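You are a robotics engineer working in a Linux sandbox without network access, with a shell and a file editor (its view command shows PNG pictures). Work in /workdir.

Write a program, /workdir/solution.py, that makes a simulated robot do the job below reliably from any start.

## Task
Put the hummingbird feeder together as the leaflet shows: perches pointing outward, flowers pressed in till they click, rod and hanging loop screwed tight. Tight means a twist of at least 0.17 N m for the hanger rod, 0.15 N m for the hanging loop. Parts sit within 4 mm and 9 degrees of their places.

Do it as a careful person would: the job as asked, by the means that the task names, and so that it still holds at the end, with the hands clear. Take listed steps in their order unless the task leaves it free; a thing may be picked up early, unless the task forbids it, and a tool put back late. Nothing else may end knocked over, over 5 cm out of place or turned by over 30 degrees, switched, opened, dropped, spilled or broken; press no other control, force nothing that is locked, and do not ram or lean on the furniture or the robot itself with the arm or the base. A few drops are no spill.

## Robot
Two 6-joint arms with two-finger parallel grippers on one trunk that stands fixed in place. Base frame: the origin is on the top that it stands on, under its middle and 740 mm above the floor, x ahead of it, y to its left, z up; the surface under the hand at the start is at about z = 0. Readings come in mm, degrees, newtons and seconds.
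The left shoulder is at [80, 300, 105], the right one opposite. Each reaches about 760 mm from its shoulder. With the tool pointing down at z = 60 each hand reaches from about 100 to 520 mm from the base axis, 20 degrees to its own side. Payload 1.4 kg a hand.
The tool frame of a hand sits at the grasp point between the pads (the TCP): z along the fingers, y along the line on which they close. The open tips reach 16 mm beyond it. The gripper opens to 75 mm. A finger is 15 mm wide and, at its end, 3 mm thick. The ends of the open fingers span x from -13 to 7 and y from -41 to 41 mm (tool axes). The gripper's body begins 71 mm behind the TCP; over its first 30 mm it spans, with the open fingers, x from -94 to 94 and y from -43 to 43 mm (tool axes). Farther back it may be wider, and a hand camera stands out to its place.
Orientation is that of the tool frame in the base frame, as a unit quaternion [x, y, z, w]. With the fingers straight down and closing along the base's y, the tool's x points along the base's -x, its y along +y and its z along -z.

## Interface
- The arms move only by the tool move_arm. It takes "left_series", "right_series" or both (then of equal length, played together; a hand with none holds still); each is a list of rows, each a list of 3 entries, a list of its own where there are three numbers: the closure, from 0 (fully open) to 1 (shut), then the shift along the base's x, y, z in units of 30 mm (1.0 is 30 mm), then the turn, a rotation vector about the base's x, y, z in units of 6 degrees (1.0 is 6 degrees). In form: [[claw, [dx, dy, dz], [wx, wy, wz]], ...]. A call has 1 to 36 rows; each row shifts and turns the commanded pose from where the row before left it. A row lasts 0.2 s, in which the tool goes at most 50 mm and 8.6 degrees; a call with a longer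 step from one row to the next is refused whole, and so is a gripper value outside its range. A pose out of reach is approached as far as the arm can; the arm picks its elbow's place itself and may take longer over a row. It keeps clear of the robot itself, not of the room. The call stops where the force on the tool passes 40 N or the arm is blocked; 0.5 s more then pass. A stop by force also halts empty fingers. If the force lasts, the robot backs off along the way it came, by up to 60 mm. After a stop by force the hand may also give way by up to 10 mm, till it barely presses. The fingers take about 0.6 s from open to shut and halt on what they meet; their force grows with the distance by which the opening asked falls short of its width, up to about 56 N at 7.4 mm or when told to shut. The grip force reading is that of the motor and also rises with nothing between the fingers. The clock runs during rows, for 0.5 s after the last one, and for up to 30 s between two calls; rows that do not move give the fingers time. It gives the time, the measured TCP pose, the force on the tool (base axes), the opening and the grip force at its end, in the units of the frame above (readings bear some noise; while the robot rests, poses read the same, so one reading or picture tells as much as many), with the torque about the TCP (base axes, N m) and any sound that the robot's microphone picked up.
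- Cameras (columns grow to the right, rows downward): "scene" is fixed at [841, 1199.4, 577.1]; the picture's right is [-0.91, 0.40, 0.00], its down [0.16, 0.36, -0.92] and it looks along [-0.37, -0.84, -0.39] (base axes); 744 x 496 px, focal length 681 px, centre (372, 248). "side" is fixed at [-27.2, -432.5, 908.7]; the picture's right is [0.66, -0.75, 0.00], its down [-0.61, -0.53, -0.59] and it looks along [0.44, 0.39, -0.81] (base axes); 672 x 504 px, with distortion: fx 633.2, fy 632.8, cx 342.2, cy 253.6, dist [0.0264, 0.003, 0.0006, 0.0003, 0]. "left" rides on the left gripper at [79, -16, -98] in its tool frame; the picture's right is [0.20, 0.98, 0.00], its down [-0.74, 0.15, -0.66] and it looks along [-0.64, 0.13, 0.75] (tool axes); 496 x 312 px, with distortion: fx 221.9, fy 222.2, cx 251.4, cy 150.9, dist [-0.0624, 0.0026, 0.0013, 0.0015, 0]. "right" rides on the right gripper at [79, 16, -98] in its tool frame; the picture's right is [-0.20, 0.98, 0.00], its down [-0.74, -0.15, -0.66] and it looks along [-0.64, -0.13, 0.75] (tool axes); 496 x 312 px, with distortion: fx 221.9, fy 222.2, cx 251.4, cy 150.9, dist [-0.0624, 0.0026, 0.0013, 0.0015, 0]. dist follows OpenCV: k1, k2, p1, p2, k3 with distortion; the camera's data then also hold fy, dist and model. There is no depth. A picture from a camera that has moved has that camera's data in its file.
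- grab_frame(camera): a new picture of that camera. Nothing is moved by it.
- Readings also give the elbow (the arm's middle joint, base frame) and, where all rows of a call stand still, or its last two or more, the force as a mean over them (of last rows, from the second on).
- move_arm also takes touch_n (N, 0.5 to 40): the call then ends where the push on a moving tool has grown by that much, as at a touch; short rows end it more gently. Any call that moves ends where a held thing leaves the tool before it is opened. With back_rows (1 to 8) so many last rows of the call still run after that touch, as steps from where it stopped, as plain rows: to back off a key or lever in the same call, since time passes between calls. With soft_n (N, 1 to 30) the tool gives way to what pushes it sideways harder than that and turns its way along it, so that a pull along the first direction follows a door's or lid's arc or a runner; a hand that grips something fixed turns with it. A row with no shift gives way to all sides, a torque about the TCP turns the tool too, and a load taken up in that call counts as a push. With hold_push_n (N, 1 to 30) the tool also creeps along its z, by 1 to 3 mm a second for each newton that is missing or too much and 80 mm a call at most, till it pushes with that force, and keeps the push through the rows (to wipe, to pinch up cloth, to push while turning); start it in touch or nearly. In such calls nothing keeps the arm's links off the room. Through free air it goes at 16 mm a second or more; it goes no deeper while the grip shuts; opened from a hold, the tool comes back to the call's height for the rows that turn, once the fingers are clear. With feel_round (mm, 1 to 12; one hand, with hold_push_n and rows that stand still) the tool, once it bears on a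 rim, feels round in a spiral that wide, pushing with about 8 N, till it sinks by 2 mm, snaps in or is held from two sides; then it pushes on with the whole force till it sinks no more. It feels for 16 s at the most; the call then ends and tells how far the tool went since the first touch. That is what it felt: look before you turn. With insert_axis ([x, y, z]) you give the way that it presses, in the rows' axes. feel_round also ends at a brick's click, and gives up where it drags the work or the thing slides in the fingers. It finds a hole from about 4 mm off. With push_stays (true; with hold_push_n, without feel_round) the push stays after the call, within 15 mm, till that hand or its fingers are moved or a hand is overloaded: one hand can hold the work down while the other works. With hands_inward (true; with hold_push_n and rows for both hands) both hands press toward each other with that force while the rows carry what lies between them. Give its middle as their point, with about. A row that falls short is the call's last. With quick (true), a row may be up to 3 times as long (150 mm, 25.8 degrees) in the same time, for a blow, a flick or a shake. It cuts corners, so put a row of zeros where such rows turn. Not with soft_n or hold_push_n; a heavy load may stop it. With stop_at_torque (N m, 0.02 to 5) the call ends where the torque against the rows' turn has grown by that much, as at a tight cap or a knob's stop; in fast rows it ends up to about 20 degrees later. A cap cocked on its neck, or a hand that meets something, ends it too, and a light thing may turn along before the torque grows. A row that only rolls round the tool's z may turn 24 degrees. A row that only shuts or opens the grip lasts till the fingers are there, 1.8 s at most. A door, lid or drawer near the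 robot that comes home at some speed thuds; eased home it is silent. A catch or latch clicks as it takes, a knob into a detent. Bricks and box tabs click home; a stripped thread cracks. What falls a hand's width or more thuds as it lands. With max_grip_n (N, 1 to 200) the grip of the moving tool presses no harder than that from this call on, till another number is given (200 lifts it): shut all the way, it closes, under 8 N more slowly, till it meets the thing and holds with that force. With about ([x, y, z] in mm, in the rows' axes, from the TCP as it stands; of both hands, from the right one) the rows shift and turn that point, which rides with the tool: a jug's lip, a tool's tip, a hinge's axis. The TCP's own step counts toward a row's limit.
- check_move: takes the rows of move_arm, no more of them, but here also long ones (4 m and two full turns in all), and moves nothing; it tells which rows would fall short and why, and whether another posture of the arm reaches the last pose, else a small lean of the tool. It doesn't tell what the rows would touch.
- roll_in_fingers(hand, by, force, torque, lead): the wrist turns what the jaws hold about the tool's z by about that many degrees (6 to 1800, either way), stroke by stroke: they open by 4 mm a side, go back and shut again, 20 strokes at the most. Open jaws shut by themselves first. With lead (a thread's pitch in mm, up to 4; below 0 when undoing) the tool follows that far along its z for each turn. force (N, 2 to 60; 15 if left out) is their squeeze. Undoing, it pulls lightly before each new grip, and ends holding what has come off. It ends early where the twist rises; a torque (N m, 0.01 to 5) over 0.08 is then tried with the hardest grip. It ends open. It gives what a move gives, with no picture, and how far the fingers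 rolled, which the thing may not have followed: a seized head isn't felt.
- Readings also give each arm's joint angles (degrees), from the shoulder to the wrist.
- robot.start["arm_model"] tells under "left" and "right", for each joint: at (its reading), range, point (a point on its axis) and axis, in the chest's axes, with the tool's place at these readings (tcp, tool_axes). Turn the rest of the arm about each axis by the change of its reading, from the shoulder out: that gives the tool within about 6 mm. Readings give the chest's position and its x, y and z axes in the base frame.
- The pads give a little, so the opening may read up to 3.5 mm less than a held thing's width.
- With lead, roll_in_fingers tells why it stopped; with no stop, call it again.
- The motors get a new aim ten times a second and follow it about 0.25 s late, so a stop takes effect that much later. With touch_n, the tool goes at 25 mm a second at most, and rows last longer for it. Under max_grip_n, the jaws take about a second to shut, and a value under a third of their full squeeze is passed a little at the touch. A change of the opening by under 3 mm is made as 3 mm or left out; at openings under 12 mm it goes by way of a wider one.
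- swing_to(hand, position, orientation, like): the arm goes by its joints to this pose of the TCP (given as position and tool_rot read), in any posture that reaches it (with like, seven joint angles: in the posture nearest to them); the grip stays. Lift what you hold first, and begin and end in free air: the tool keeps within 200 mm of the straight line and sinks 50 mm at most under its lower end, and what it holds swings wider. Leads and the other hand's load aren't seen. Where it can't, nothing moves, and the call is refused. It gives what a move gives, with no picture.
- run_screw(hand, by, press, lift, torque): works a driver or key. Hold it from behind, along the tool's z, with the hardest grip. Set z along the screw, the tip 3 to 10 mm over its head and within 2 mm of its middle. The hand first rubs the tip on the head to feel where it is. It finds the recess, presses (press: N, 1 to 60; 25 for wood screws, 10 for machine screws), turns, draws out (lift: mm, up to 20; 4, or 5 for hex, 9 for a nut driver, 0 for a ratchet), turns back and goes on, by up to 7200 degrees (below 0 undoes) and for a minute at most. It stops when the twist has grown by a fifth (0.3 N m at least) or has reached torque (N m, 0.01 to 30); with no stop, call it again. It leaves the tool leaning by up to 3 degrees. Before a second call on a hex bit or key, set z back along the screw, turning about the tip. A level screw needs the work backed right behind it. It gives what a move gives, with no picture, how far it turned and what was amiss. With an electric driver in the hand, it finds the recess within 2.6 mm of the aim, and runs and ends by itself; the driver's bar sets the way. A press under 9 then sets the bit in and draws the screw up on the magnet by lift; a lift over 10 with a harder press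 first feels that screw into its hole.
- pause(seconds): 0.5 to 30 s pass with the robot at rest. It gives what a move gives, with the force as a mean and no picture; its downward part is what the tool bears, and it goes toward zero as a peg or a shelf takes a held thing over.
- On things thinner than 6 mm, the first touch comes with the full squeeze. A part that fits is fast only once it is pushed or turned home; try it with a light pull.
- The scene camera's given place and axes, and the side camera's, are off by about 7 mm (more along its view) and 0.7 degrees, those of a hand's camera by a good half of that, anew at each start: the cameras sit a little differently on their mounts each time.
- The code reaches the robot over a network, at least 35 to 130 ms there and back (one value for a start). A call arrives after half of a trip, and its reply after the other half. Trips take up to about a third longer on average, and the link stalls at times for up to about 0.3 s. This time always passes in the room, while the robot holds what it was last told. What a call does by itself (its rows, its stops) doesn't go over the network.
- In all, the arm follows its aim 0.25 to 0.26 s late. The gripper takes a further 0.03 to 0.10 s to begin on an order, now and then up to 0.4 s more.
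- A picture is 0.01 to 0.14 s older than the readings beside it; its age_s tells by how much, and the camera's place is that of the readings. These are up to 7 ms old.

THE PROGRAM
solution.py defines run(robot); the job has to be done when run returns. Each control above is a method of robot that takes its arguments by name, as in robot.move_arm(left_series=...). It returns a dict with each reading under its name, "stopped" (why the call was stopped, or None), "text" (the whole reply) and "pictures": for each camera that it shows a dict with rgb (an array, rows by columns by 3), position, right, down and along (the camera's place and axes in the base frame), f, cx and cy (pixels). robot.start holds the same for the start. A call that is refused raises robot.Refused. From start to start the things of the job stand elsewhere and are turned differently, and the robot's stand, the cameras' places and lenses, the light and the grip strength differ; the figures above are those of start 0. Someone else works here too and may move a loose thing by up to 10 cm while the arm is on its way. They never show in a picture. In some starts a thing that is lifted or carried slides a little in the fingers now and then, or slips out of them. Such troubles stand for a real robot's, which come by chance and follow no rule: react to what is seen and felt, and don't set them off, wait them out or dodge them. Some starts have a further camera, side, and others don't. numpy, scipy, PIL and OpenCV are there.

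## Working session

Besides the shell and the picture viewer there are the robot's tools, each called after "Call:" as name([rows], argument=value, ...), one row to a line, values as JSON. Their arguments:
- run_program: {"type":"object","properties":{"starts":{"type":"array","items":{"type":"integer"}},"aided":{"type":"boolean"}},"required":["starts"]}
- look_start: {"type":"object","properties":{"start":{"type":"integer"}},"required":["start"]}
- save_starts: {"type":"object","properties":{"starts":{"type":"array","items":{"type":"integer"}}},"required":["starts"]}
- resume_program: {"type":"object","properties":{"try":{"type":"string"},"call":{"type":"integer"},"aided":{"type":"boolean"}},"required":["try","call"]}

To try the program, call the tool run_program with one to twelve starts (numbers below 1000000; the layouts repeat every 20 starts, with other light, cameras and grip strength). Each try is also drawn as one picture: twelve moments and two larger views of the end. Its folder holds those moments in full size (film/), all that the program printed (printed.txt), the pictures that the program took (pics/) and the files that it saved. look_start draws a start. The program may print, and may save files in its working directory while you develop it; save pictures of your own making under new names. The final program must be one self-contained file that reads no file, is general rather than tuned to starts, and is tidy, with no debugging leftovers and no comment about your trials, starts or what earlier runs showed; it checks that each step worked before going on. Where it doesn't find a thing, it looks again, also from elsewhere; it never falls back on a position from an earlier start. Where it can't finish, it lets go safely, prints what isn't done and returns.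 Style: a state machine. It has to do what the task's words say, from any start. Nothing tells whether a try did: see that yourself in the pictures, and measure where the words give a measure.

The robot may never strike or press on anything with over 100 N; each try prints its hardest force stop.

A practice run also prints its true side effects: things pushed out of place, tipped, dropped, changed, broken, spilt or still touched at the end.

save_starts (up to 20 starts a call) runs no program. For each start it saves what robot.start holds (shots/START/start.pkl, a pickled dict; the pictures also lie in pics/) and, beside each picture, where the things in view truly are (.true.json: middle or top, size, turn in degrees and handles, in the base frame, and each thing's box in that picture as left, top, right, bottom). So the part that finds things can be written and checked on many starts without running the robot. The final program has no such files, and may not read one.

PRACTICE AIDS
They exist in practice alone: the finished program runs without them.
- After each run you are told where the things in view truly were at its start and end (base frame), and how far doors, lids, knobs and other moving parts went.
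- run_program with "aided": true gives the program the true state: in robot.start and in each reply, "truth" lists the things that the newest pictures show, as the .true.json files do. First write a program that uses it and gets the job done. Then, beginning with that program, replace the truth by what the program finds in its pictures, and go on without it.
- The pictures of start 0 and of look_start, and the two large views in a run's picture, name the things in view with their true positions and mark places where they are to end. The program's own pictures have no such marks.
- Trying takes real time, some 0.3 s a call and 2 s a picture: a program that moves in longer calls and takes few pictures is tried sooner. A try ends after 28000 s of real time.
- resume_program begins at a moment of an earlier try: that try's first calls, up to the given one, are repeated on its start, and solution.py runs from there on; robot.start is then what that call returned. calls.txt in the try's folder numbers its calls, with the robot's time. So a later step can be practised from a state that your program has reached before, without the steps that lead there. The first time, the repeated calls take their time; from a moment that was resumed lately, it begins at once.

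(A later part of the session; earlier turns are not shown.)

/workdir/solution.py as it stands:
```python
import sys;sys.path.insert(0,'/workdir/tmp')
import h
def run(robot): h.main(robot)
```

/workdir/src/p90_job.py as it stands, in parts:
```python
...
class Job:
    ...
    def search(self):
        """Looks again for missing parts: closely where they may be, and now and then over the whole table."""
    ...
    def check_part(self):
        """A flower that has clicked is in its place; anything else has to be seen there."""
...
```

Call:
run_program(starts=[355,359,360,361,362,363], aided=true)

```text
start 355: the program ran to its end; ended at 1693 s after 779 calls; force stops 0; side effects: none; picture: runs/089_start355/film.png
truly, at the start (base frame, mm): feeder basin middle [369.0, -38.0, 34.0], turned -84.0 degrees; feeder cover middle [220.0, -280.0, 10.0], turned -99.0 degrees; bird perch middle [475.0, 265.0, 6.0], turned 86.0 degrees; bird perch middle [289.0, 104.0, 6.0], turned -6.0 degrees; bird perch middle [129.0, 188.0, 6.0], turned -42.0 degrees; bird perch middle [203.0, 347.0, 6.0], turned 71.0 degrees; ant moat middle [209.0, -116.0, 10.0], turned -155.0 degrees; feeding flower middle [255.0, 404.0, 11.0], turned 63.0 degrees; feeding flower middle [204.0, 169.0, 11.0], turned 7.0 degrees; feeding flower middle [189.0, -36.0, 11.0], turned -101.0 degrees; feeding flower middle [383.0, 101.0, 11.0], turned 88.0 degrees; hanger rod middle [420.0, -260.0, 66.0], turned -90.0 degrees; hanging loop middle [472.0, -438.0, 8.0], turned 128.0 degrees; leaflet middle [590.0, -29.0, 133.0], turned -91.0 degrees
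truly, at the end (base frame, mm): feeder basin middle [312.0, -28.0, 34.0], turned -116.0 degrees; feeder cover middle [311.0, -29.0, 44.0], turned -26.0 degrees; bird perch middle [268.0, -119.0, 24.0], turned -116.0 degrees; bird perch middle [356.0, 62.0, 24.0], turned 64.0 degrees; bird perch middle [221.0, 15.0, 24.0], turned 154.0 degrees; bird perch middle [402.0, -71.0, 24.0], turned -26.0 degrees; ant moat middle [311.0, -28.0, 139.0], turned -117.0 degrees; feeding flower middle [266.0, -7.0, 40.0], turned 33.0 degrees; feeding flower middle [333.0, 17.0, 40.0], turned 5.0 degrees; feeding flower middle [289.0, -74.0, 40.0], turned -98.0 degrees; feeding flower middle [356.0, -50.0, 40.0], turned 76.0 degrees; hanger rod middle [312.0, -28.0, 107.0], turned -92.0 degrees; hanging loop middle [312.0, -29.0, 174.0], turned -61.0 degrees
perch 1 is on
perch 2 is on
perch 3 is on
perch 4 is on
cover 1 is on
flower 1 is on
flower 2 is on
flower 3 is on
flower 4 is on
rod 1 is on
rod is tight, at about 0.48 N m
moat 1 is on
loop 1 is on
loop is tight, at about 0.46 N m
the feeder is together

start 359: the program ran to its end; ended at 1766 s after 931 calls; force stops 0; side effects: none; picture: runs/089_start359/film.png
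truly, at the start (base frame, mm): feeder basin middle [423.0, -85.0, 34.0], turned -109.0 degrees; feeder cover middle [230.0, -308.0, 10.0], turned -91.0 degrees; bird perch middle [207.0, 180.0, 6.0], turned -13.0 degrees; bird perch middle [272.0, 170.0, 6.0], turned -100.0 degrees; bird perch middle [312.0, 92.0, 6.0], turned -112.0 degrees; bird perch middle [149.0, 74.0, 6.0], turned 169.0 degrees; ant moat middle [384.0, -481.0, 10.0], turned 5.0 degrees; feeding flower middle [482.0, 239.0, 11.0], turned -95.0 degrees; feeding flower middle [234.0, -42.0, 11.0], turned 109.0 degrees; feeding flower middle [370.0, 358.0, 11.0], turned -151.0 degrees; feeding flower middle [466.0, 161.0, 11.0], turned 123.0 degrees; hanger rod middle [470.0, -310.0, 66.0], turned -90.0 degrees; hanging loop middle [498.0, -257.0, 8.0], turned -8.0 degrees; leaflet middle [677.0, -102.0, 133.0], turned -90.0 degrees
truly, at the end (base frame, mm): feeder basin middle [333.0, -32.0, 34.0], turned -142.0 degrees; feeder cover middle [333.0, -33.0, 44.0], turned -52.0 degrees; bird perch middle [411.0, 30.0, 24.0], turned 38.0 degrees; bird perch middle [395.0, -111.0, 24.0], turned -52.0 degrees; bird perch middle [254.0, -95.0, 24.0], turned -142.0 degrees; bird perch middle [270.0, 46.0, 24.0], turned 128.0 degrees; ant moat middle [333.0, -32.0, 139.0], turned 56.0 degrees; feeding flower middle [301.0, 6.0, 40.0], turned -91.0 degrees; feeding flower middle [293.0, -64.0, 40.0], turned 107.0 degrees; feeding flower middle [364.0, -72.0, 40.0], turned 16.0 degrees; feeding flower middle [372.0, -2.0, 40.0], turned 122.0 degrees; hanger rod middle [333.0, -32.0, 107.0], turned -81.0 degrees; hanging loop middle [333.0, -32.0, 174.0], turned 78.0 degrees
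perch 1 is on
perch 2 is on
perch 3 is on
perch 4 is on
cover 1 is on
flower 1 is on
grasp: the flower is not as it was seen
flower 2 is on
flower 3 is on
grasp: the fingers did not close on the flower as they should
grasp: the left arm was stopped: stopped in row 9 (left hand): the held thing left the tool; the commanded pose is now the measured one
flower 4 is on
rod 1 is on
rod is tight, at about 0.42 N m
moat 1 is on
loop 1 is on
loop is tight, at about 0.43 N m
the feeder is together

start 360: the program ran to its end; ended at 1947 s after 874 calls; force stops 0; side effects: none; picture: runs/089_start360/film.png
truly, at the start (base frame, mm): feeder basin middle [428.0, 37.0, 34.0], turned -9.0 degrees; feeder cover middle [224.0, -247.0, 10.0], turned -66.0 degrees; bird perch middle [593.0, 464.0, 6.0], turned 56.0 degrees; bird perch middle [498.0, 214.0, 6.0], turned 81.0 degrees; bird perch middle [168.0, 180.0, 6.0], turned 112.0 degrees; bird perch middle [178.0, 259.0, 6.0], turned 154.0 degrees; ant moat middle [504.0, -377.0, 16.0], turned 89.0 degrees; feeding flower middle [265.0, 126.0, 11.0], turned -150.0 degrees; feeding flower middle [234.0, 53.0, 11.0], turned -84.0 degrees; feeding flower middle [502.0, 318.0, 11.0], turned -155.0 degrees; feeding flower middle [275.0, 313.0, 11.0], turned -56.0 degrees; hanger rod middle [470.0, -210.0, 66.0], turned -90.0 degrees; hanging loop middle [510.0, -124.0, 8.0], turned 135.0 degrees; leaflet middle [672.0, 12.0, 133.0], turned -92.0 degrees
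truly, at the end (base frame, mm): feeder basin middle [242.0, -67.0, 34.0], turned -59.0 degrees; feeder cover middle [242.0, -66.0, 44.0], turned -58.0 degrees; bird perch middle [191.0, 20.0, 24.0], turned 121.0 degrees; bird perch middle [328.0, -15.0, 24.0], turned 31.0 degrees; bird perch middle [293.0, -153.0, 24.0], turned -59.0 degrees; bird perch middle [156.0, -118.0, 24.0], turned -149.0 degrees; ant moat middle [242.0, -67.0, 139.0], turned 170.0 degrees; feeding flower middle [216.0, -24.0, 40.0], turned -157.0 degrees; feeding flower middle [285.0, -40.0, 40.0], turned -86.0 degrees; feeding flower middle [200.0, -93.0, 40.0], turned -172.0 degrees; feeding flower middle [269.0, -109.0, 40.0], turned 65.0 degrees; hanger rod middle [242.0, -67.0, 107.0], turned -107.0 degrees; hanging loop middle [242.0, -67.0, 174.0], turned 177.0 degrees
line_up: the feeder is not where it was
perch 1 is on
perch 2 is on
perch 3 is on
perch 4 is on
cover 1 is on
flower 1 is on
flower 2 is on
flower 3 is on
flower 4 is on
rod 1 is on
rod is tight, at about 0.45 N m
moat 1 is on
loop 1 is on
loop is tight, at about 0.31 N m
the feeder is together

start 361: the program ran to its end; ended at 1532 s after 708 calls; force stops 0; side effects: none; picture: runs/089_start361/film.png
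truly, at the start (base frame, mm): feeder basin middle [325.0, -72.0, 34.0], turned 67.0 degrees; feeder cover middle [203.0, -449.0, 10.0], turned -150.0 degrees; bird perch middle [228.0, 289.0, 6.0], turned -80.0 degrees; bird perch middle [274.0, 398.0, 6.0], turned 45.0 degrees; bird perch middle [522.0, 197.0, 6.0], turned 1.0 degrees; bird perch middle [163.0, 100.0, 6.0], turned -171.0 degrees; ant moat middle [451.0, -491.0, 10.0], turned 80.0 degrees; feeding flower middle [529.0, 104.0, 11.0], turned 122.0 degrees; feeding flower middle [305.0, 122.0, 10.0], turned 5.0 degrees; feeding flower middle [528.0, -77.0, 11.0], turned -158.0 degrees; feeding flower middle [433.0, 323.0, 10.0], turned 93.0 degrees; hanger rod middle [470.0, -310.0, 66.0], turned -90.0 degrees; hanging loop middle [235.0, -253.0, 8.0], turned -92.0 degrees; leaflet middle [666.0, -94.0, 133.0], turned -92.0 degrees
truly, at the end (base frame, mm): feeder basin middle [250.0, -29.0, 34.0], turned 96.0 degrees; feeder cover middle [250.0, -29.0, 44.0], turned -84.0 degrees; bird perch middle [350.0, -19.0, 24.0], turned 6.0 degrees; bird perch middle [150.0, -39.0, 24.0], turned -174.0 degrees; bird perch middle [240.0, 71.0, 24.0], turned 96.0 degrees; bird perch middle [260.0, -128.0, 24.0], turned -84.0 degrees; ant moat middle [251.0, -29.0, 139.0], turned 173.0 degrees; feeding flower middle [300.0, -24.0, 40.0], turned 120.0 degrees; feeding flower middle [245.0, 21.0, 40.0], turned 65.0 degrees; feeding flower middle [255.0, -79.0, 40.0], turned -152.0 degrees; feeding flower middle [200.0, -34.0, 40.0], turned 13.0 degrees; hanger rod middle [250.0, -29.0, 107.0], turned -69.0 degrees; hanging loop middle [250.0, -29.0, 174.0], turned 178.0 degrees
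perch 1 is on
perch 2 is on
perch 3 is on
perch 4 is on
cover 1 is on
flower 1 is on
flower 2 is on
flower 3 is on
flower 4 is on
rod 1 is on
rod is tight, at about 0.46 N m
moat 1 is on
loop 1 is on
loop is tight, at about 0.32 N m
the feeder is together

start 362: the program ran to its end; ended at 1634 s after 764 calls; force stops 0; side effects: none; picture: runs/089_start362/film.png
truly, at the start (base frame, mm): feeder basin middle [208.0, -33.0, 34.0], turned 5.0 degrees; feeder cover middle [218.0, -325.0, 10.0], turned 163.0 degrees; bird perch middle [119.0, 124.0, 6.0], turned -77.0 degrees; bird perch middle [386.0, 364.0, 15.0], turned -78.0 degrees; bird perch middle [213.0, 309.0, 6.0], turned 79.0 degrees; bird perch middle [241.0, 408.0, 6.0], turned -162.0 degrees; ant moat middle [457.0, -468.0, 10.0], turned -112.0 degrees; feeding flower middle [459.0, 81.0, 11.0], turned -107.0 degrees; feeding flower middle [428.0, 306.0, 11.0], turned -18.0 degrees; feeding flower middle [424.0, -9.0, 11.0], turned -142.0 degrees; feeding flower middle [437.0, -87.0, 11.0], turned -159.0 degrees; hanger rod middle [420.0, -260.0, 66.0], turned -90.0 degrees; hanging loop middle [354.0, -272.0, 8.0], turned -83.0 degrees; leaflet middle [626.0, -65.0, 133.0], turned -88.0 degrees
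truly, at the end (base frame, mm): feeder basin middle [269.0, -8.0, 34.0], turned 34.0 degrees; feeder cover middle [269.0, -9.0, 44.0], turned -148.0 degrees; bird perch middle [325.0, -91.0, 24.0], turned -56.0 degrees; bird perch middle [186.0, -65.0, 24.0], turned -146.0 degrees; bird perch middle [352.0, 47.0, 24.0], turned 34.0 degrees; bird perch middle [212.0, 74.0, 24.0], turned 124.0 degrees; ant moat middle [268.0, -8.0, 139.0], turned -45.0 degrees; feeding flower middle [311.0, 18.0, 40.0], turned -143.0 degrees; feeding flower middle [242.0, 34.0, 40.0], turned -57.0 degrees; feeding flower middle [295.0, -51.0, 40.0], turned -126.0 degrees; feeding flower middle [226.0, -35.0, 40.0], turned -158.0 degrees; hanger rod middle [269.0, -8.0, 107.0], turned -73.0 degrees; hanging loop middle [268.0, -8.0, 174.0], turned 174.0 degrees
perch 1 is on
perch 2 is on
perch 3 is on
perch 4 is on
cover 1 is on
flower 1 is on
flower 2 is on
flower 3 is on
flower 4 is on
rod 1 is on
rod is tight, at about 0.39 N m
moat 1 is on
loop 1 is on
loop is tight, at about 0.32 N m
the feeder is together

start 363: the program ran to its end; ended at 1854 s after 922 calls; force stops 0; side effects: none; picture: runs/089_start363/film.png
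truly, at the start (base frame, mm): feeder basin middle [417.0, -127.0, 34.0], turned 173.0 degrees; feeder cover middle [297.0, -401.0, 10.0], turned 176.0 degrees; bird perch middle [156.0, 252.0, 6.0], turned -139.0 degrees; bird perch middle [172.0, 192.0, 6.0], turned 65.0 degrees; bird perch middle [333.0, 72.0, 14.0], turned -18.0 degrees; bird perch middle [224.0, -67.0, 6.0], turned 135.0 degrees; ant moat middle [529.0, -478.0, 10.0], turned 34.0 degrees; feeding flower middle [475.0, 303.0, 11.0], turned -72.0 degrees; feeding flower middle [465.0, 161.0, 11.0], turned 39.0 degrees; feeding flower middle [463.0, 59.0, 11.0], turned 14.0 degrees; feeding flower middle [217.0, 37.0, 11.0], turned -5.0 degrees; hanger rod middle [470.0, -310.0, 66.0], turned -90.0 degrees; hanging loop middle [248.0, -168.0, 8.0], turned -12.0 degrees; leaflet middle [669.0, -3.0, 133.0], turned -94.0 degrees
truly, at the end (base frame, mm): feeder basin middle [337.0, -38.0, 34.0], turned 128.0 degrees; feeder cover middle [336.0, -38.0, 44.0], turned -142.0 degrees; bird perch middle [274.0, 40.0, 24.0], turned 128.0 degrees; bird perch middle [415.0, 24.0, 24.0], turned 38.0 degrees; bird perch middle [399.0, -117.0, 24.0], turned -52.0 degrees; bird perch middle [258.0, -100.0, 24.0], turned -142.0 degrees; ant moat middle [337.0, -38.0, 139.0], turned 84.0 degrees; feeding flower middle [375.0, -7.0, 40.0], turned -92.0 degrees; feeding flower middle [297.0, -69.0, 40.0], turned 24.0 degrees; feeding flower middle [367.0, -77.0, 40.0], turned 8.0 degrees; feeding flower middle [305.0, 1.0, 40.0], turned -7.0 degrees; hanger rod middle [337.0, -38.0, 107.0], turned -37.0 degrees; hanging loop middle [337.0, -38.0, 174.0], turned 54.0 degrees
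perch 1 is on
perch 2 is on
perch 3 is on
perch 4 is on
cover 1 is on
flower 1 is on
flower 2 is on
flower 3 is on
flower 4 is on
approach: the rod is not as it was seen
rod 1 is on
rod is tight, at about 0.40 N m
line_up: the right arm was stopped: stopped in row 6 (right hand): the held thing left the tool; the commanded pose is now the measured one
moat 1 is on
loop 1 is on
loop is tight, at about 0.40 N m
the feeder is together
```

```bash
cd /workdir; python - <<'E'
import re,glob
for r in sorted(glob.glob('runs/089_*')):
    L=open(r+'/log.txt').read()
    for m in re.finditer(r'^push_home call (\d+).*\n((?:  .*\n)+)check_part.*\n((?:  .*\n)+)',L,re.M):
        e=re.search(r'ease was (\S+) now (\S+) then (\S+) tip (\S+) depth (\S+)',m.group(2))
        if not e: continue
        H=re.findall(r'press (?:9|16) .* h (-?[\d.]+)',m.group(2));sk=re.search(r'skew (\S+)',m.group(3))
        print(r[-3:],m.group(1),'skew was/now/then',e.group(1,2,3),'true after',sk and sk.group(1),'gap %.1f'%(float(e.group(4))+float(H[-1])) if H else '','depth',e.group(5),'snap' if 'snap' in m.group(2) else 'NO SNAP')
E
python tmp/brief.py 089_start359 | cut -c1-230 | grep flower
```

```text
355 282 skew was/now/then ('-0.6', '-0.8', '-0.8') true after -1 gap 4.7 depth 11.9 snap
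355 305 skew was/now/then ('-0.8', '-0.8', '-0.8') true after -1 gap 2.7 depth 10.4 snap
355 344 skew was/now/then ('-1.1', '-1.1', '-1.1') true after -2 gap 3.5 depth 11.1 snap
355 387 skew was/now/then ('-0.6', '-1.2', '-1.2') true after -1 gap 3.9 depth 10.8 snap
359 256 skew was/now/then ('-0.4', '0.5', '0.5') true after 0 gap 4.0 depth 12.7 snap
359 306 skew was/now/then ('-0.6', '-0.2', '-0.2') true after 0 gap 6.1 depth 14.5 snap
359 330 skew was/now/then ('-0.3', '-0.0', '-0.0') true after 0 gap 7.5 depth 14.7 snap
359 450 skew was/now/then ('0.3', '-1.2', '-1.2') true after 0 gap 5.7 depth 13.0 snap
360 383 skew was/now/then ('-1.1', '-0.1', '-0.1') true after -1 gap 4.9 depth 12.6 snap
360 407 skew was/now/then ('-0.8', '-0.6', '-0.6') true after -1 gap 4.1 depth 12.2 snap
360 436 skew was/now/then ('-0.1', '-1.2', '-1.2') true after -1 gap 4.1 depth 11.6 snap
360 515 skew was/now/then ('-0.8', '-2.7', '0.5') true after 1 gap 2.9 depth 11.0 NO SNAP
361 279 skew was/now/then ('0.1', '2.2', '1.1') true after -1 gap 4.3 depth 11.0 snap
361 309 skew was/now/then ('-0.2', '-2.0', '-1.3') true after 1 gap 2.9 depth 10.9 snap
361 336 skew was/now/then ('1.2', '2.0', '1.0') true after 1 gap 6.2 depth 14.9 snap
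361 367 skew was/now/then ('1.5', '2.7', '0.1') true after -1 gap 5.3 depth 14.6 snap
362 331 skew was/now/then ('0.3', '0.9', '0.9') true after 0 gap 5.8 depth 13.6 snap
362 361 skew was/now/then ('-0.1', '0.6', '0.6') true after 0 gap 5.2 depth 12.9 snap
362 389 skew was/now/then ('0.0', '0.1', '0.1') true after 0 gap 5.4 depth 12.9 snap
362 415 skew was/now/then ('0.5', '-1.1', '-1.1') true after -2 gap 3.8 depth 10.8 snap
363 327 skew was/now/then ('-0.5', '-0.5', '-0.5') true after -1 gap 4.0 depth 13.7 snap
363 365 skew was/now/then ('-0.2', '0.3', '0.3') true after 0 gap 8.1 depth 15.7 snap
363 391 skew was/now/then ('0.2', '-0.5', '-0.5') true after -2 gap 5.8 depth 14.9 snap
363 416 skew was/now/then ('-1.0', '-1.2', '-1.2') true after -1 gap 6.5 depth 13.3 snap
236 flower r mount w30 c1.1 t7/7: Lhh[3.6] p3=1.1 p9=0.4 <snap> p16=-0.9 p5=3.5]
264 flower l mount w30 c1.3 t14/14: !!(the flower is not as it was seen @268) R S
282 flower l mount w30 c1.6 t14/14: Lhh[3.2] p3=1.2 p9=0.6 <snap> p16=0.5 p5=3.9]
314 flower l mount w30 c2.0 t14/14: Lh[4.3] p3=3.2 p9=2.4 <snap> p16=1.9 p5=4.4]
338 flower l lay w30 c4.7 t15/29: !!(the fingers did not close on the flower as they should @341) R S
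359 flower l mount w30 c2.9 t12/30: !!(the left arm was stopped: stopped in row 9 (left hand): the held thing left the tool; the  @362) R S
381 flower l lay w8 c51.0 t37/62: S
409 flower l lay w30 c34.1 t16/27: S
434 flower l mount w30 c2.9 t19/22: Lh[6.0] p3=1.9 p9=2.2 <snap> p16=1.6 p5=4.8]
```

```bash
cd /workdir && grep -n -B14 -A6 "did not close on the flower\|held thing left the tool;" runs/089_start359/log.txt | cut -c1-190 | head -80
```

```text
388-    fit asm v[338] s 0.90 seen 1310 d [ 0.1  0.2  0.8 -0.2  0.  -0.3]
389-    fit asm v[338] s 0.87 seen 820 d [ 0.   0.1  0.1  0.  -0.1  0.2]
390-  truth [370.0, 3.0, 40.0] 124.0 0 mine [370.1   2.5  40.4] skew 0
391-choose_part call 338 t 689
392-  plan flower [417. 424.  10.] [-0.26 -0.59  0.76] left lay w 30 cost 4.7 tilts 15 29 to [160.  -3.   2.]
393-approach call 338 t 689
394-   grip 75 -> 74.9 g 0.1
395-    fit flower v[341] s 0.91 seen 160 d [-0.3 -0.1  0.2 -0.8  1.2  1.8]
396-grasp call 341 t 697
397-   grip 42 -> 41.7 g 0.1
398-   line err [ 0.6 -0.8  0.4] F [-0.2 -0.4  1.1] 
399-    fit flower v[344, 341] s 0.88 seen 349 d [-1.1 -1.2  4.9 -1.5  0.4  0.1]
400-   line err [ 1.6 -1.1  0.8] F [ 0.1 -0.6  0.9] 
401-   grip 0 -> 0.0 g 36.0
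402:  TROUBLE the fingers did not close on the flower as they should
403-recover call 346 t 704
404-   press -0.0 F [-0.2  0.1  0.7] 
405-   grip 12 -> 12.1 g 0.0
406-   press -0.0 F [-0.3  0.   0.2] 
407-stand_back call 350 t 712
408-   grip 75 -> 74.9 g 0.1
--
410-search call 353 t 719
411-take_stock call 359 t 728
412-  stock [] leads []
413-choose_part call 359 t 728
414-  plan flower [408. 410.  10.] [0.68 0.01 0.73] left mount w 30 cost 2.9 tilts 12 30 to [364. -68.  30.]
415-approach call 359 t 728
416-   grip 75 -> 74.9 g 0.1
417-    fit flower v[362] s 0.92 seen 226 d [-0.5  0.3  0.6  1.9  3.2  0.9]
418-grasp call 362 t 737
419-   grip 42 -> 42.1 g 0.1
420-   line err [-0.4 -0.4  0.7] F [-0.6  0.4  0.9] 
421-    fit flower v[365, 362] s 0.93 seen 471 d [ 1.1 -0.1 -1.1  0.1  0.5 -0. ]
422-   line err [-0.8 -0.6  0.4] F [-0.3  0.5  1.2] 
423-   grip 0 -> 29.6 g 53.6
424:  STOP stopped in row 9 (left hand): the held thing left the tool; the commanded pose is now the measured o ([-0.1, 0.6, -1.4], [-0.03, -0.01, 0.01], [-13.8, 22.0, 0.0, 91.4, 61.8, 90.0,
425:  TROUBLE the left arm was stopped: stopped in row 9 (left hand): the held thing left the tool; the commanded pose is now the measured one
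426-recover call 368 t 747
427-   press -0.0 F [ 0.3 -0.2 -0. ] 
428-   grip 12 -> 12.1 g 0.1
429-   press -0.0 F [ 0.   0.  -1.9] 
430-stand_back call 372 t 752
431-   grip 75 -> 74.9 g 0.0
```

```bash
cd /workdir && cat build.sh && ./build.sh final && wc -l solution.py && python -c "import ast;ast.parse(open('solution.py').read())" && grep -n -i -E "truth|aided|debug|pickle|open\(|start[0-9]|trial" solution.py | head -20
```

```text
#!/bin/sh
# build.sh final -> self-contained solution.py ; build.sh dev -> harness
cd /workdir
if [ "$1" = final ]; then python - <<'PY'
import glob
open('solution.py','w').write('\n\n\n'.join(open(f).read().strip('\n') for f in sorted(glob.glob('src/p??_*.py')))+'\n')
PY
else printf "import sys;sys.path.insert(0,'/workdir/tmp')\nimport h\ndef run(robot): h.main(robot)\n" > solution.py; fi
2721 solution.py
```

Call:
run_program(starts=[404,405,406,407,408,409], aided=false)

```text
start 404: the program ran to its end; ended at 1715 s after 810 calls; force stops 0; side effects: none; picture: runs/090_start404/film.png
truly, at the start (base frame, mm): feeder basin middle [324.0, -87.0, 34.0], turned 7.0 degrees; feeder cover middle [202.0, -304.0, 10.0], turned 90.0 degrees; bird perch middle [503.0, 67.0, 6.0], turned -151.0 degrees; bird perch middle [264.0, 358.0, 6.0], turned 180.0 degrees; bird perch middle [490.0, -7.0, 6.0], turned 98.0 degrees; bird perch middle [299.0, 132.0, 6.0], turned -35.0 degrees; ant moat middle [505.0, -196.0, 10.0], turned -24.0 degrees; feeding flower middle [525.0, 198.0, 11.0], turned 73.0 degrees; feeding flower middle [482.0, 150.0, 10.0], turned 69.0 degrees; feeding flower middle [503.0, 277.0, 11.0], turned 158.0 degrees; feeding flower middle [503.0, -122.0, 11.0], turned 173.0 degrees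; hanger rod middle [470.0, -310.0, 66.0], turned -90.0 degrees; hanging loop middle [535.0, -457.0, 8.0], turned -141.0 degrees; leaflet middle [655.0, -160.0, 133.0], turned -91.0 degrees
truly, at the end (base frame, mm): feeder basin middle [249.0, -21.0, 34.0], turned 6.0 degrees; feeder cover middle [249.0, -21.0, 44.0], turned -171.0 degrees; bird perch middle [237.0, 79.0, 24.0], turned 96.0 degrees; bird perch middle [149.0, -32.0, 24.0], turned -174.0 degrees; bird perch middle [349.0, -10.0, 24.0], turned 6.0 degrees; bird perch middle [260.0, -121.0, 24.0], turned -84.0 degrees; ant moat middle [249.0, -22.0, 139.0], turned 14.0 degrees; feeding flower middle [199.0, -29.0, 40.0], turned 79.0 degrees; feeding flower middle [298.0, -14.0, 40.0], turned 29.0 degrees; feeding flower middle [241.0, 28.0, 40.0], turned 108.0 degrees; feeding flower middle [256.0, -71.0, 40.0], turned 179.0 degrees; hanger rod middle [249.0, -21.0, 107.0], turned -81.0 degrees; hanging loop middle [249.0, -21.0, 174.0], turned 46.0 degrees
perch 1 is on
perch 2 is on
perch 3 is on
perch 4 is on
cover 1 is on
flower 1 is on
flower 2 is on
flower 3 is on
flower 4 is on
rod 1 is on
rod is tight, at about 0.45 N m
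moat 1 is on
loop 1 is on
loop is tight, at about 0.45 N m
the feeder is together

start 405: the program ran to its end; ended at 1832 s after 901 calls; force stops 0; side effects: none; picture: runs/090_start405/film.png
truly, at the start (base frame, mm): feeder basin middle [413.0, 41.0, 34.0], turned -87.0 degrees; feeder cover middle [196.0, -75.0, 10.0], turned 156.0 degrees; bird perch middle [173.0, 216.0, 6.0], turned -86.0 degrees; bird perch middle [487.0, 278.0, 6.0], turned 153.0 degrees; bird perch middle [255.0, 100.0, 6.0], turned 28.0 degrees; bird perch middle [304.0, 228.0, 15.0], turned 17.0 degrees; ant moat middle [429.0, -136.0, 10.0], turned -144.0 degrees; feeding flower middle [231.0, 169.0, 11.0], turned 93.0 degrees; feeding flower middle [434.0, 438.0, 11.0], turned 146.0 degrees; feeding flower middle [278.0, 337.0, 11.0], turned 141.0 degrees; feeding flower middle [275.0, 401.0, 11.0], turned 22.0 degrees; hanger rod middle [470.0, -210.0, 66.0], turned -90.0 degrees; hanging loop middle [402.0, -362.0, 8.0], turned 140.0 degrees; leaflet middle [668.0, 95.0, 133.0], turned -95.0 degrees
truly, at the end (base frame, mm): feeder basin middle [335.0, 21.0, 34.0], turned -102.0 degrees; feeder cover middle [334.0, 21.0, 44.0], turned 168.0 degrees; bird perch middle [313.0, -77.0, 24.0], turned -102.0 degrees; bird perch middle [356.0, 119.0, 24.0], turned 78.0 degrees; bird perch middle [433.0, -1.0, 24.0], turned -12.0 degrees; bird perch middle [237.0, 42.0, 24.0], turned 168.0 degrees; ant moat middle [334.0, 20.0, 139.0], turned -137.0 degrees; feeding flower middle [345.0, 69.0, 40.0], turned 89.0 degrees; feeding flower middle [324.0, -28.0, 40.0], turned 116.0 degrees; feeding flower middle [285.0, 31.0, 40.0], turned 128.0 degrees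; feeding flower middle [383.0, 10.0, 40.0], turned 17.0 degrees; hanger rod middle [335.0, 21.0, 107.0], turned -92.0 degrees; hanging loop middle [335.0, 21.0, 174.0], turned 75.0 degrees
perch 1 is on
perch 2 is on
perch 3 is on
perch 4 is on
cover 1 is on
approach: the flower is not as it was seen
flower 1 is on
flower 2 is on
flower 3 is on
flower 4 is on
rod 1 is on
rod is tight, at about 0.45 N m
moat 1 is on
loop 1 is on
loop is tight, at about 0.44 N m
the feeder is together

start 406: the program ran to its end; ended at 1644 s after 769 calls; force stops 0; side effects: none; picture: runs/090_start406/film.png
truly, at the start (base frame, mm): feeder basin middle [300.0, -100.0, 34.0], turned -179.0 degrees; feeder cover middle [298.0, -327.0, 10.0], turned 166.0 degrees; bird perch middle [161.0, 143.0, 6.0], turned -176.0 degrees; bird perch middle [290.0, 375.0, 6.0], turned 138.0 degrees; bird perch middle [488.0, 157.0, 6.0], turned 40.0 degrees; bird perch middle [286.0, 261.0, 6.0], turned 100.0 degrees; ant moat middle [502.0, -250.0, 10.0], turned 60.0 degrees; feeding flower middle [485.0, 4.0, 11.0], turned 46.0 degrees; feeding flower middle [401.0, 48.0, 11.0], turned -66.0 degrees; feeding flower middle [497.0, 304.0, 11.0], turned -63.0 degrees; feeding flower middle [310.0, 87.0, 11.0], turned -53.0 degrees; hanger rod middle [470.0, -310.0, 66.0], turned -90.0 degrees; hanging loop middle [546.0, -397.0, 8.0], turned -120.0 degrees; leaflet middle [658.0, 2.0, 133.0], turned -89.0 degrees
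truly, at the end (base frame, mm): feeder basin middle [240.0, -30.0, 34.0], turned -174.0 degrees; feeder cover middle [240.0, -29.0, 44.0], turned -174.0 degrees; bird perch middle [250.0, -129.0, 24.0], turned -84.0 degrees; bird perch middle [140.0, -39.0, 24.0], turned -174.0 degrees; bird perch middle [229.0, 70.0, 24.0], turned 96.0 degrees; bird perch middle [340.0, -19.0, 24.0], turned 6.0 degrees; ant moat middle [241.0, -30.0, 139.0], turned 78.0 degrees; feeding flower middle [246.0, -79.0, 40.0], turned 63.0 degrees; feeding flower middle [190.0, -35.0, 40.0], turned -66.0 degrees; feeding flower middle [290.0, -24.0, 40.0], turned -67.0 degrees; feeding flower middle [234.0, 21.0, 40.0], turned -50.0 degrees; hanger rod middle [240.0, -30.0, 107.0], turned -85.0 degrees; hanging loop middle [239.0, -30.0, 174.0], turned 178.0 degrees
line_up: the feeder is not where it was
perch 1 is on
perch 2 is on
perch 3 is on
perch 4 is on
cover 1 is on
flower 1 is on
flower 2 is on
flower 3 is on
flower 4 is on
rod 1 is on
rod is tight, at about 0.38 N m
line_up: the right arm was stopped: stopped in row 8 (right hand): the held thing left the tool; the commanded pose is now the measured one
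moat 1 is on
loop 1 is on
loop is tight, at about 0.46 N m
the feeder is together

start 407: the program ran to its end; ended at 1769 s after 809 calls; force stops 0; side effects: none; picture: runs/090_start407/film.png
truly, at the start (base frame, mm): feeder basin middle [229.0, 106.0, 34.0], turned -77.0 degrees; feeder cover middle [242.0, -192.0, 10.0], turned -103.0 degrees; bird perch middle [197.0, 482.0, 6.0], turned -45.0 degrees; bird perch middle [305.0, 435.0, 14.0], turned 36.0 degrees; bird perch middle [199.0, 349.0, 6.0], turned -47.0 degrees; bird perch middle [532.0, 353.0, 6.0], turned 47.0 degrees; ant moat middle [519.0, -274.0, 10.0], turned 115.0 degrees; feeding flower middle [513.0, 491.0, 11.0], turned -102.0 degrees; feeding flower middle [363.0, 538.0, 11.0], turned 62.0 degrees; feeding flower middle [385.0, 159.0, 11.0], turned 6.0 degrees; feeding flower middle [496.0, 239.0, 11.0], turned 144.0 degrees; hanger rod middle [470.0, -110.0, 66.0], turned -90.0 degrees; hanging loop middle [425.0, -279.0, 8.0], turned 1.0 degrees; leaflet middle [644.0, 66.0, 133.0], turned -90.0 degrees
truly, at the end (base frame, mm): feeder basin middle [249.0, 23.0, 34.0], turned -49.0 degrees; feeder cover middle [249.0, 23.0, 44.0], turned -52.0 degrees; bird perch middle [324.0, 89.0, 24.0], turned 41.0 degrees; bird perch middle [183.0, 99.0, 24.0], turned 131.0 degrees; bird perch middle [315.0, -53.0, 24.0], turned -49.0 degrees; bird perch middle [173.0, -43.0, 24.0], turned -139.0 degrees; ant moat middle [249.0, 24.0, 139.0], turned 145.0 degrees; feeding flower middle [280.0, -16.0, 40.0], turned -114.0 degrees; feeding flower middle [288.0, 54.0, 40.0], turned 4.0 degrees; feeding flower middle [218.0, 63.0, 40.0], turned -6.0 degrees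; feeding flower middle [209.0, -8.0, 40.0], turned 136.0 degrees; hanger rod middle [249.0, 23.0, 107.0], turned -97.0 degrees; hanging loop middle [248.0, 23.0, 174.0], turned 157.0 degrees
perch 1 is on
perch 2 is on
perch 3 is on
perch 4 is on
cover 1 is on
flower 1 is on
flower 2 is on
flower 3 is on
grasp: the flower is not as it was seen
flower 4 is on
rod 1 is on
rod is tight, at about 0.41 N m
moat 1 is on
loop 1 is on
loop is tight, at about 0.48 N m
the feeder is together

start 408: the program ran to its end; ended at 1908 s after 908 calls; force stops 0; side effects: none; picture: runs/090_start408/film.png
truly, at the start (base frame, mm): feeder basin middle [312.0, 68.0, 34.0], turned -101.0 degrees; feeder cover middle [224.0, -230.0, 10.0], turned 126.0 degrees; bird perch middle [454.0, 269.0, 12.0], turned 91.0 degrees; bird perch middle [291.0, 238.0, 6.0], turned -132.0 degrees; bird perch middle [503.0, 353.0, 6.0], turned 143.0 degrees; bird perch middle [530.0, 527.0, 6.0], turned 15.0 degrees; ant moat middle [427.0, -197.0, 17.0], turned -11.0 degrees; feeding flower middle [357.0, 573.0, 11.0], turned 13.0 degrees; feeding flower middle [474.0, 413.0, 11.0], turned -131.0 degrees; feeding flower middle [499.0, 123.0, 11.0], turned -33.0 degrees; feeding flower middle [247.0, 432.0, 11.0], turned 10.0 degrees; hanger rod middle [470.0, -110.0, 66.0], turned -90.0 degrees; hanging loop middle [464.0, -294.0, 8.0], turned 105.0 degrees
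truly, at the end (base frame, mm): feeder basin middle [259.0, 9.0, 34.0], turned -148.0 degrees; feeder cover middle [260.0, 10.0, 44.0], turned -148.0 degrees; bird perch middle [206.0, 94.0, 24.0], turned 122.0 degrees; bird perch middle [174.0, -44.0, 24.0], turned -148.0 degrees; bird perch middle [345.0, 62.0, 24.0], turned 32.0 degrees; bird perch middle [313.0, -76.0, 24.0], turned -58.0 degrees; ant moat middle [259.0, 9.0, 139.0], turned -171.0 degrees; feeding flower middle [302.0, 36.0, 40.0], turned -28.0 degrees; feeding flower middle [217.0, -17.0, 40.0], turned -155.0 degrees; feeding flower middle [286.0, -33.0, 40.0], turned -28.0 degrees; feeding flower middle [233.0, 52.0, 40.0], turned -13.0 degrees; hanger rod middle [259.0, 9.0, 107.0], turned -85.0 degrees; hanging loop middle [260.0, 9.0, 174.0], turned -63.0 degrees
line_up: the feeder is not where it was
perch 1 is on
perch 2 is on
perch 3 is on
perch 4 is on
cover 1 is on
flower 1 is on
flower 2 is on
flower 3 is on
flower 4 is on
rod 1 is on
rod is tight, at about 0.35 N m
grasp: the fingers did not close on the moat as they should
moat 1 is on
loop 1 is on
loop is tight, at about 0.41 N m
the feeder is together

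start 409: the program ran to its end; ended at 2100 s after 1000 calls; force stops 0; side effects: none; picture: runs/090_start409/film.png
truly, at the start (base frame, mm): feeder basin middle [377.0, 90.0, 34.0], turned 89.0 degrees; feeder cover middle [173.0, -69.0, 10.0], turned -95.0 degrees; bird perch middle [373.0, 220.0, 6.0], turned -90.0 degrees; bird perch middle [504.0, 294.0, 6.0], turned 101.0 degrees; bird perch middle [249.0, 360.0, 6.0], turned 50.0 degrees; bird perch middle [416.0, 610.0, 6.0], turned -6.0 degrees; ant moat middle [436.0, -209.0, 19.0], turned 89.0 degrees; feeding flower middle [266.0, 508.0, 11.0], turned 95.0 degrees; feeding flower middle [511.0, 481.0, 11.0], turned 64.0 degrees; feeding flower middle [513.0, 408.0, 11.0], turned -173.0 degrees; feeding flower middle [308.0, 237.0, 11.0], turned -174.0 degrees; hanger rod middle [470.0, -110.0, 66.0], turned -90.0 degrees; hanging loop middle [518.0, -240.0, 8.0], turned -114.0 degrees
truly, at the end (base frame, mm): feeder basin middle [325.0, 23.0, 34.0], turned 73.0 degrees; feeder cover middle [324.0, 22.0, 44.0], turned -107.0 degrees; bird perch middle [296.0, -74.0, 24.0], turned -107.0 degrees; bird perch middle [354.0, 119.0, 24.0], turned 73.0 degrees; bird perch middle [421.0, -7.0, 24.0], turned -17.0 degrees; bird perch middle [229.0, 51.0, 24.0], turned 163.0 degrees; ant moat middle [325.0, 23.0, 139.0], turned -16.0 degrees; feeding flower middle [339.0, 70.0, 40.0], turned 51.0 degrees; feeding flower middle [372.0, 8.0, 40.0], turned 24.0 degrees; feeding flower middle [310.0, -26.0, 40.0], turned 156.0 degrees; feeding flower middle [276.0, 37.0, 40.0], turned -172.0 degrees; hanger rod middle [325.0, 23.0, 107.0], turned -97.0 degrees; hanging loop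 middle [324.0, 23.0, 174.0], turned -175.0 degrees
perch 1 is on
perch 2 is on
perch 3 is on
lay_down: the left arm was stopped: stopped in row 7 (left hand): the held thing left the tool; the commanded pose is now the measured one
perch 4 is on
cover 1 is on
flower 1 is on
flower 2 is on
flower 3 is on
flower 4 is on
rod 1 is on
rod is tight, at about 0.47 N m
line_up: the right arm was stopped: stopped in row 7 (right hand): the held thing left the tool; the commanded pose is now the measured one
approach: the moat is not as it was seen
moat 1 is on
loop 1 is on
loop is tight, at about 0.44 N m
the feeder is together
```

```bash
cd /workdir && cp solution.py tmp/solution_090.py
```

```text
(no output)
```

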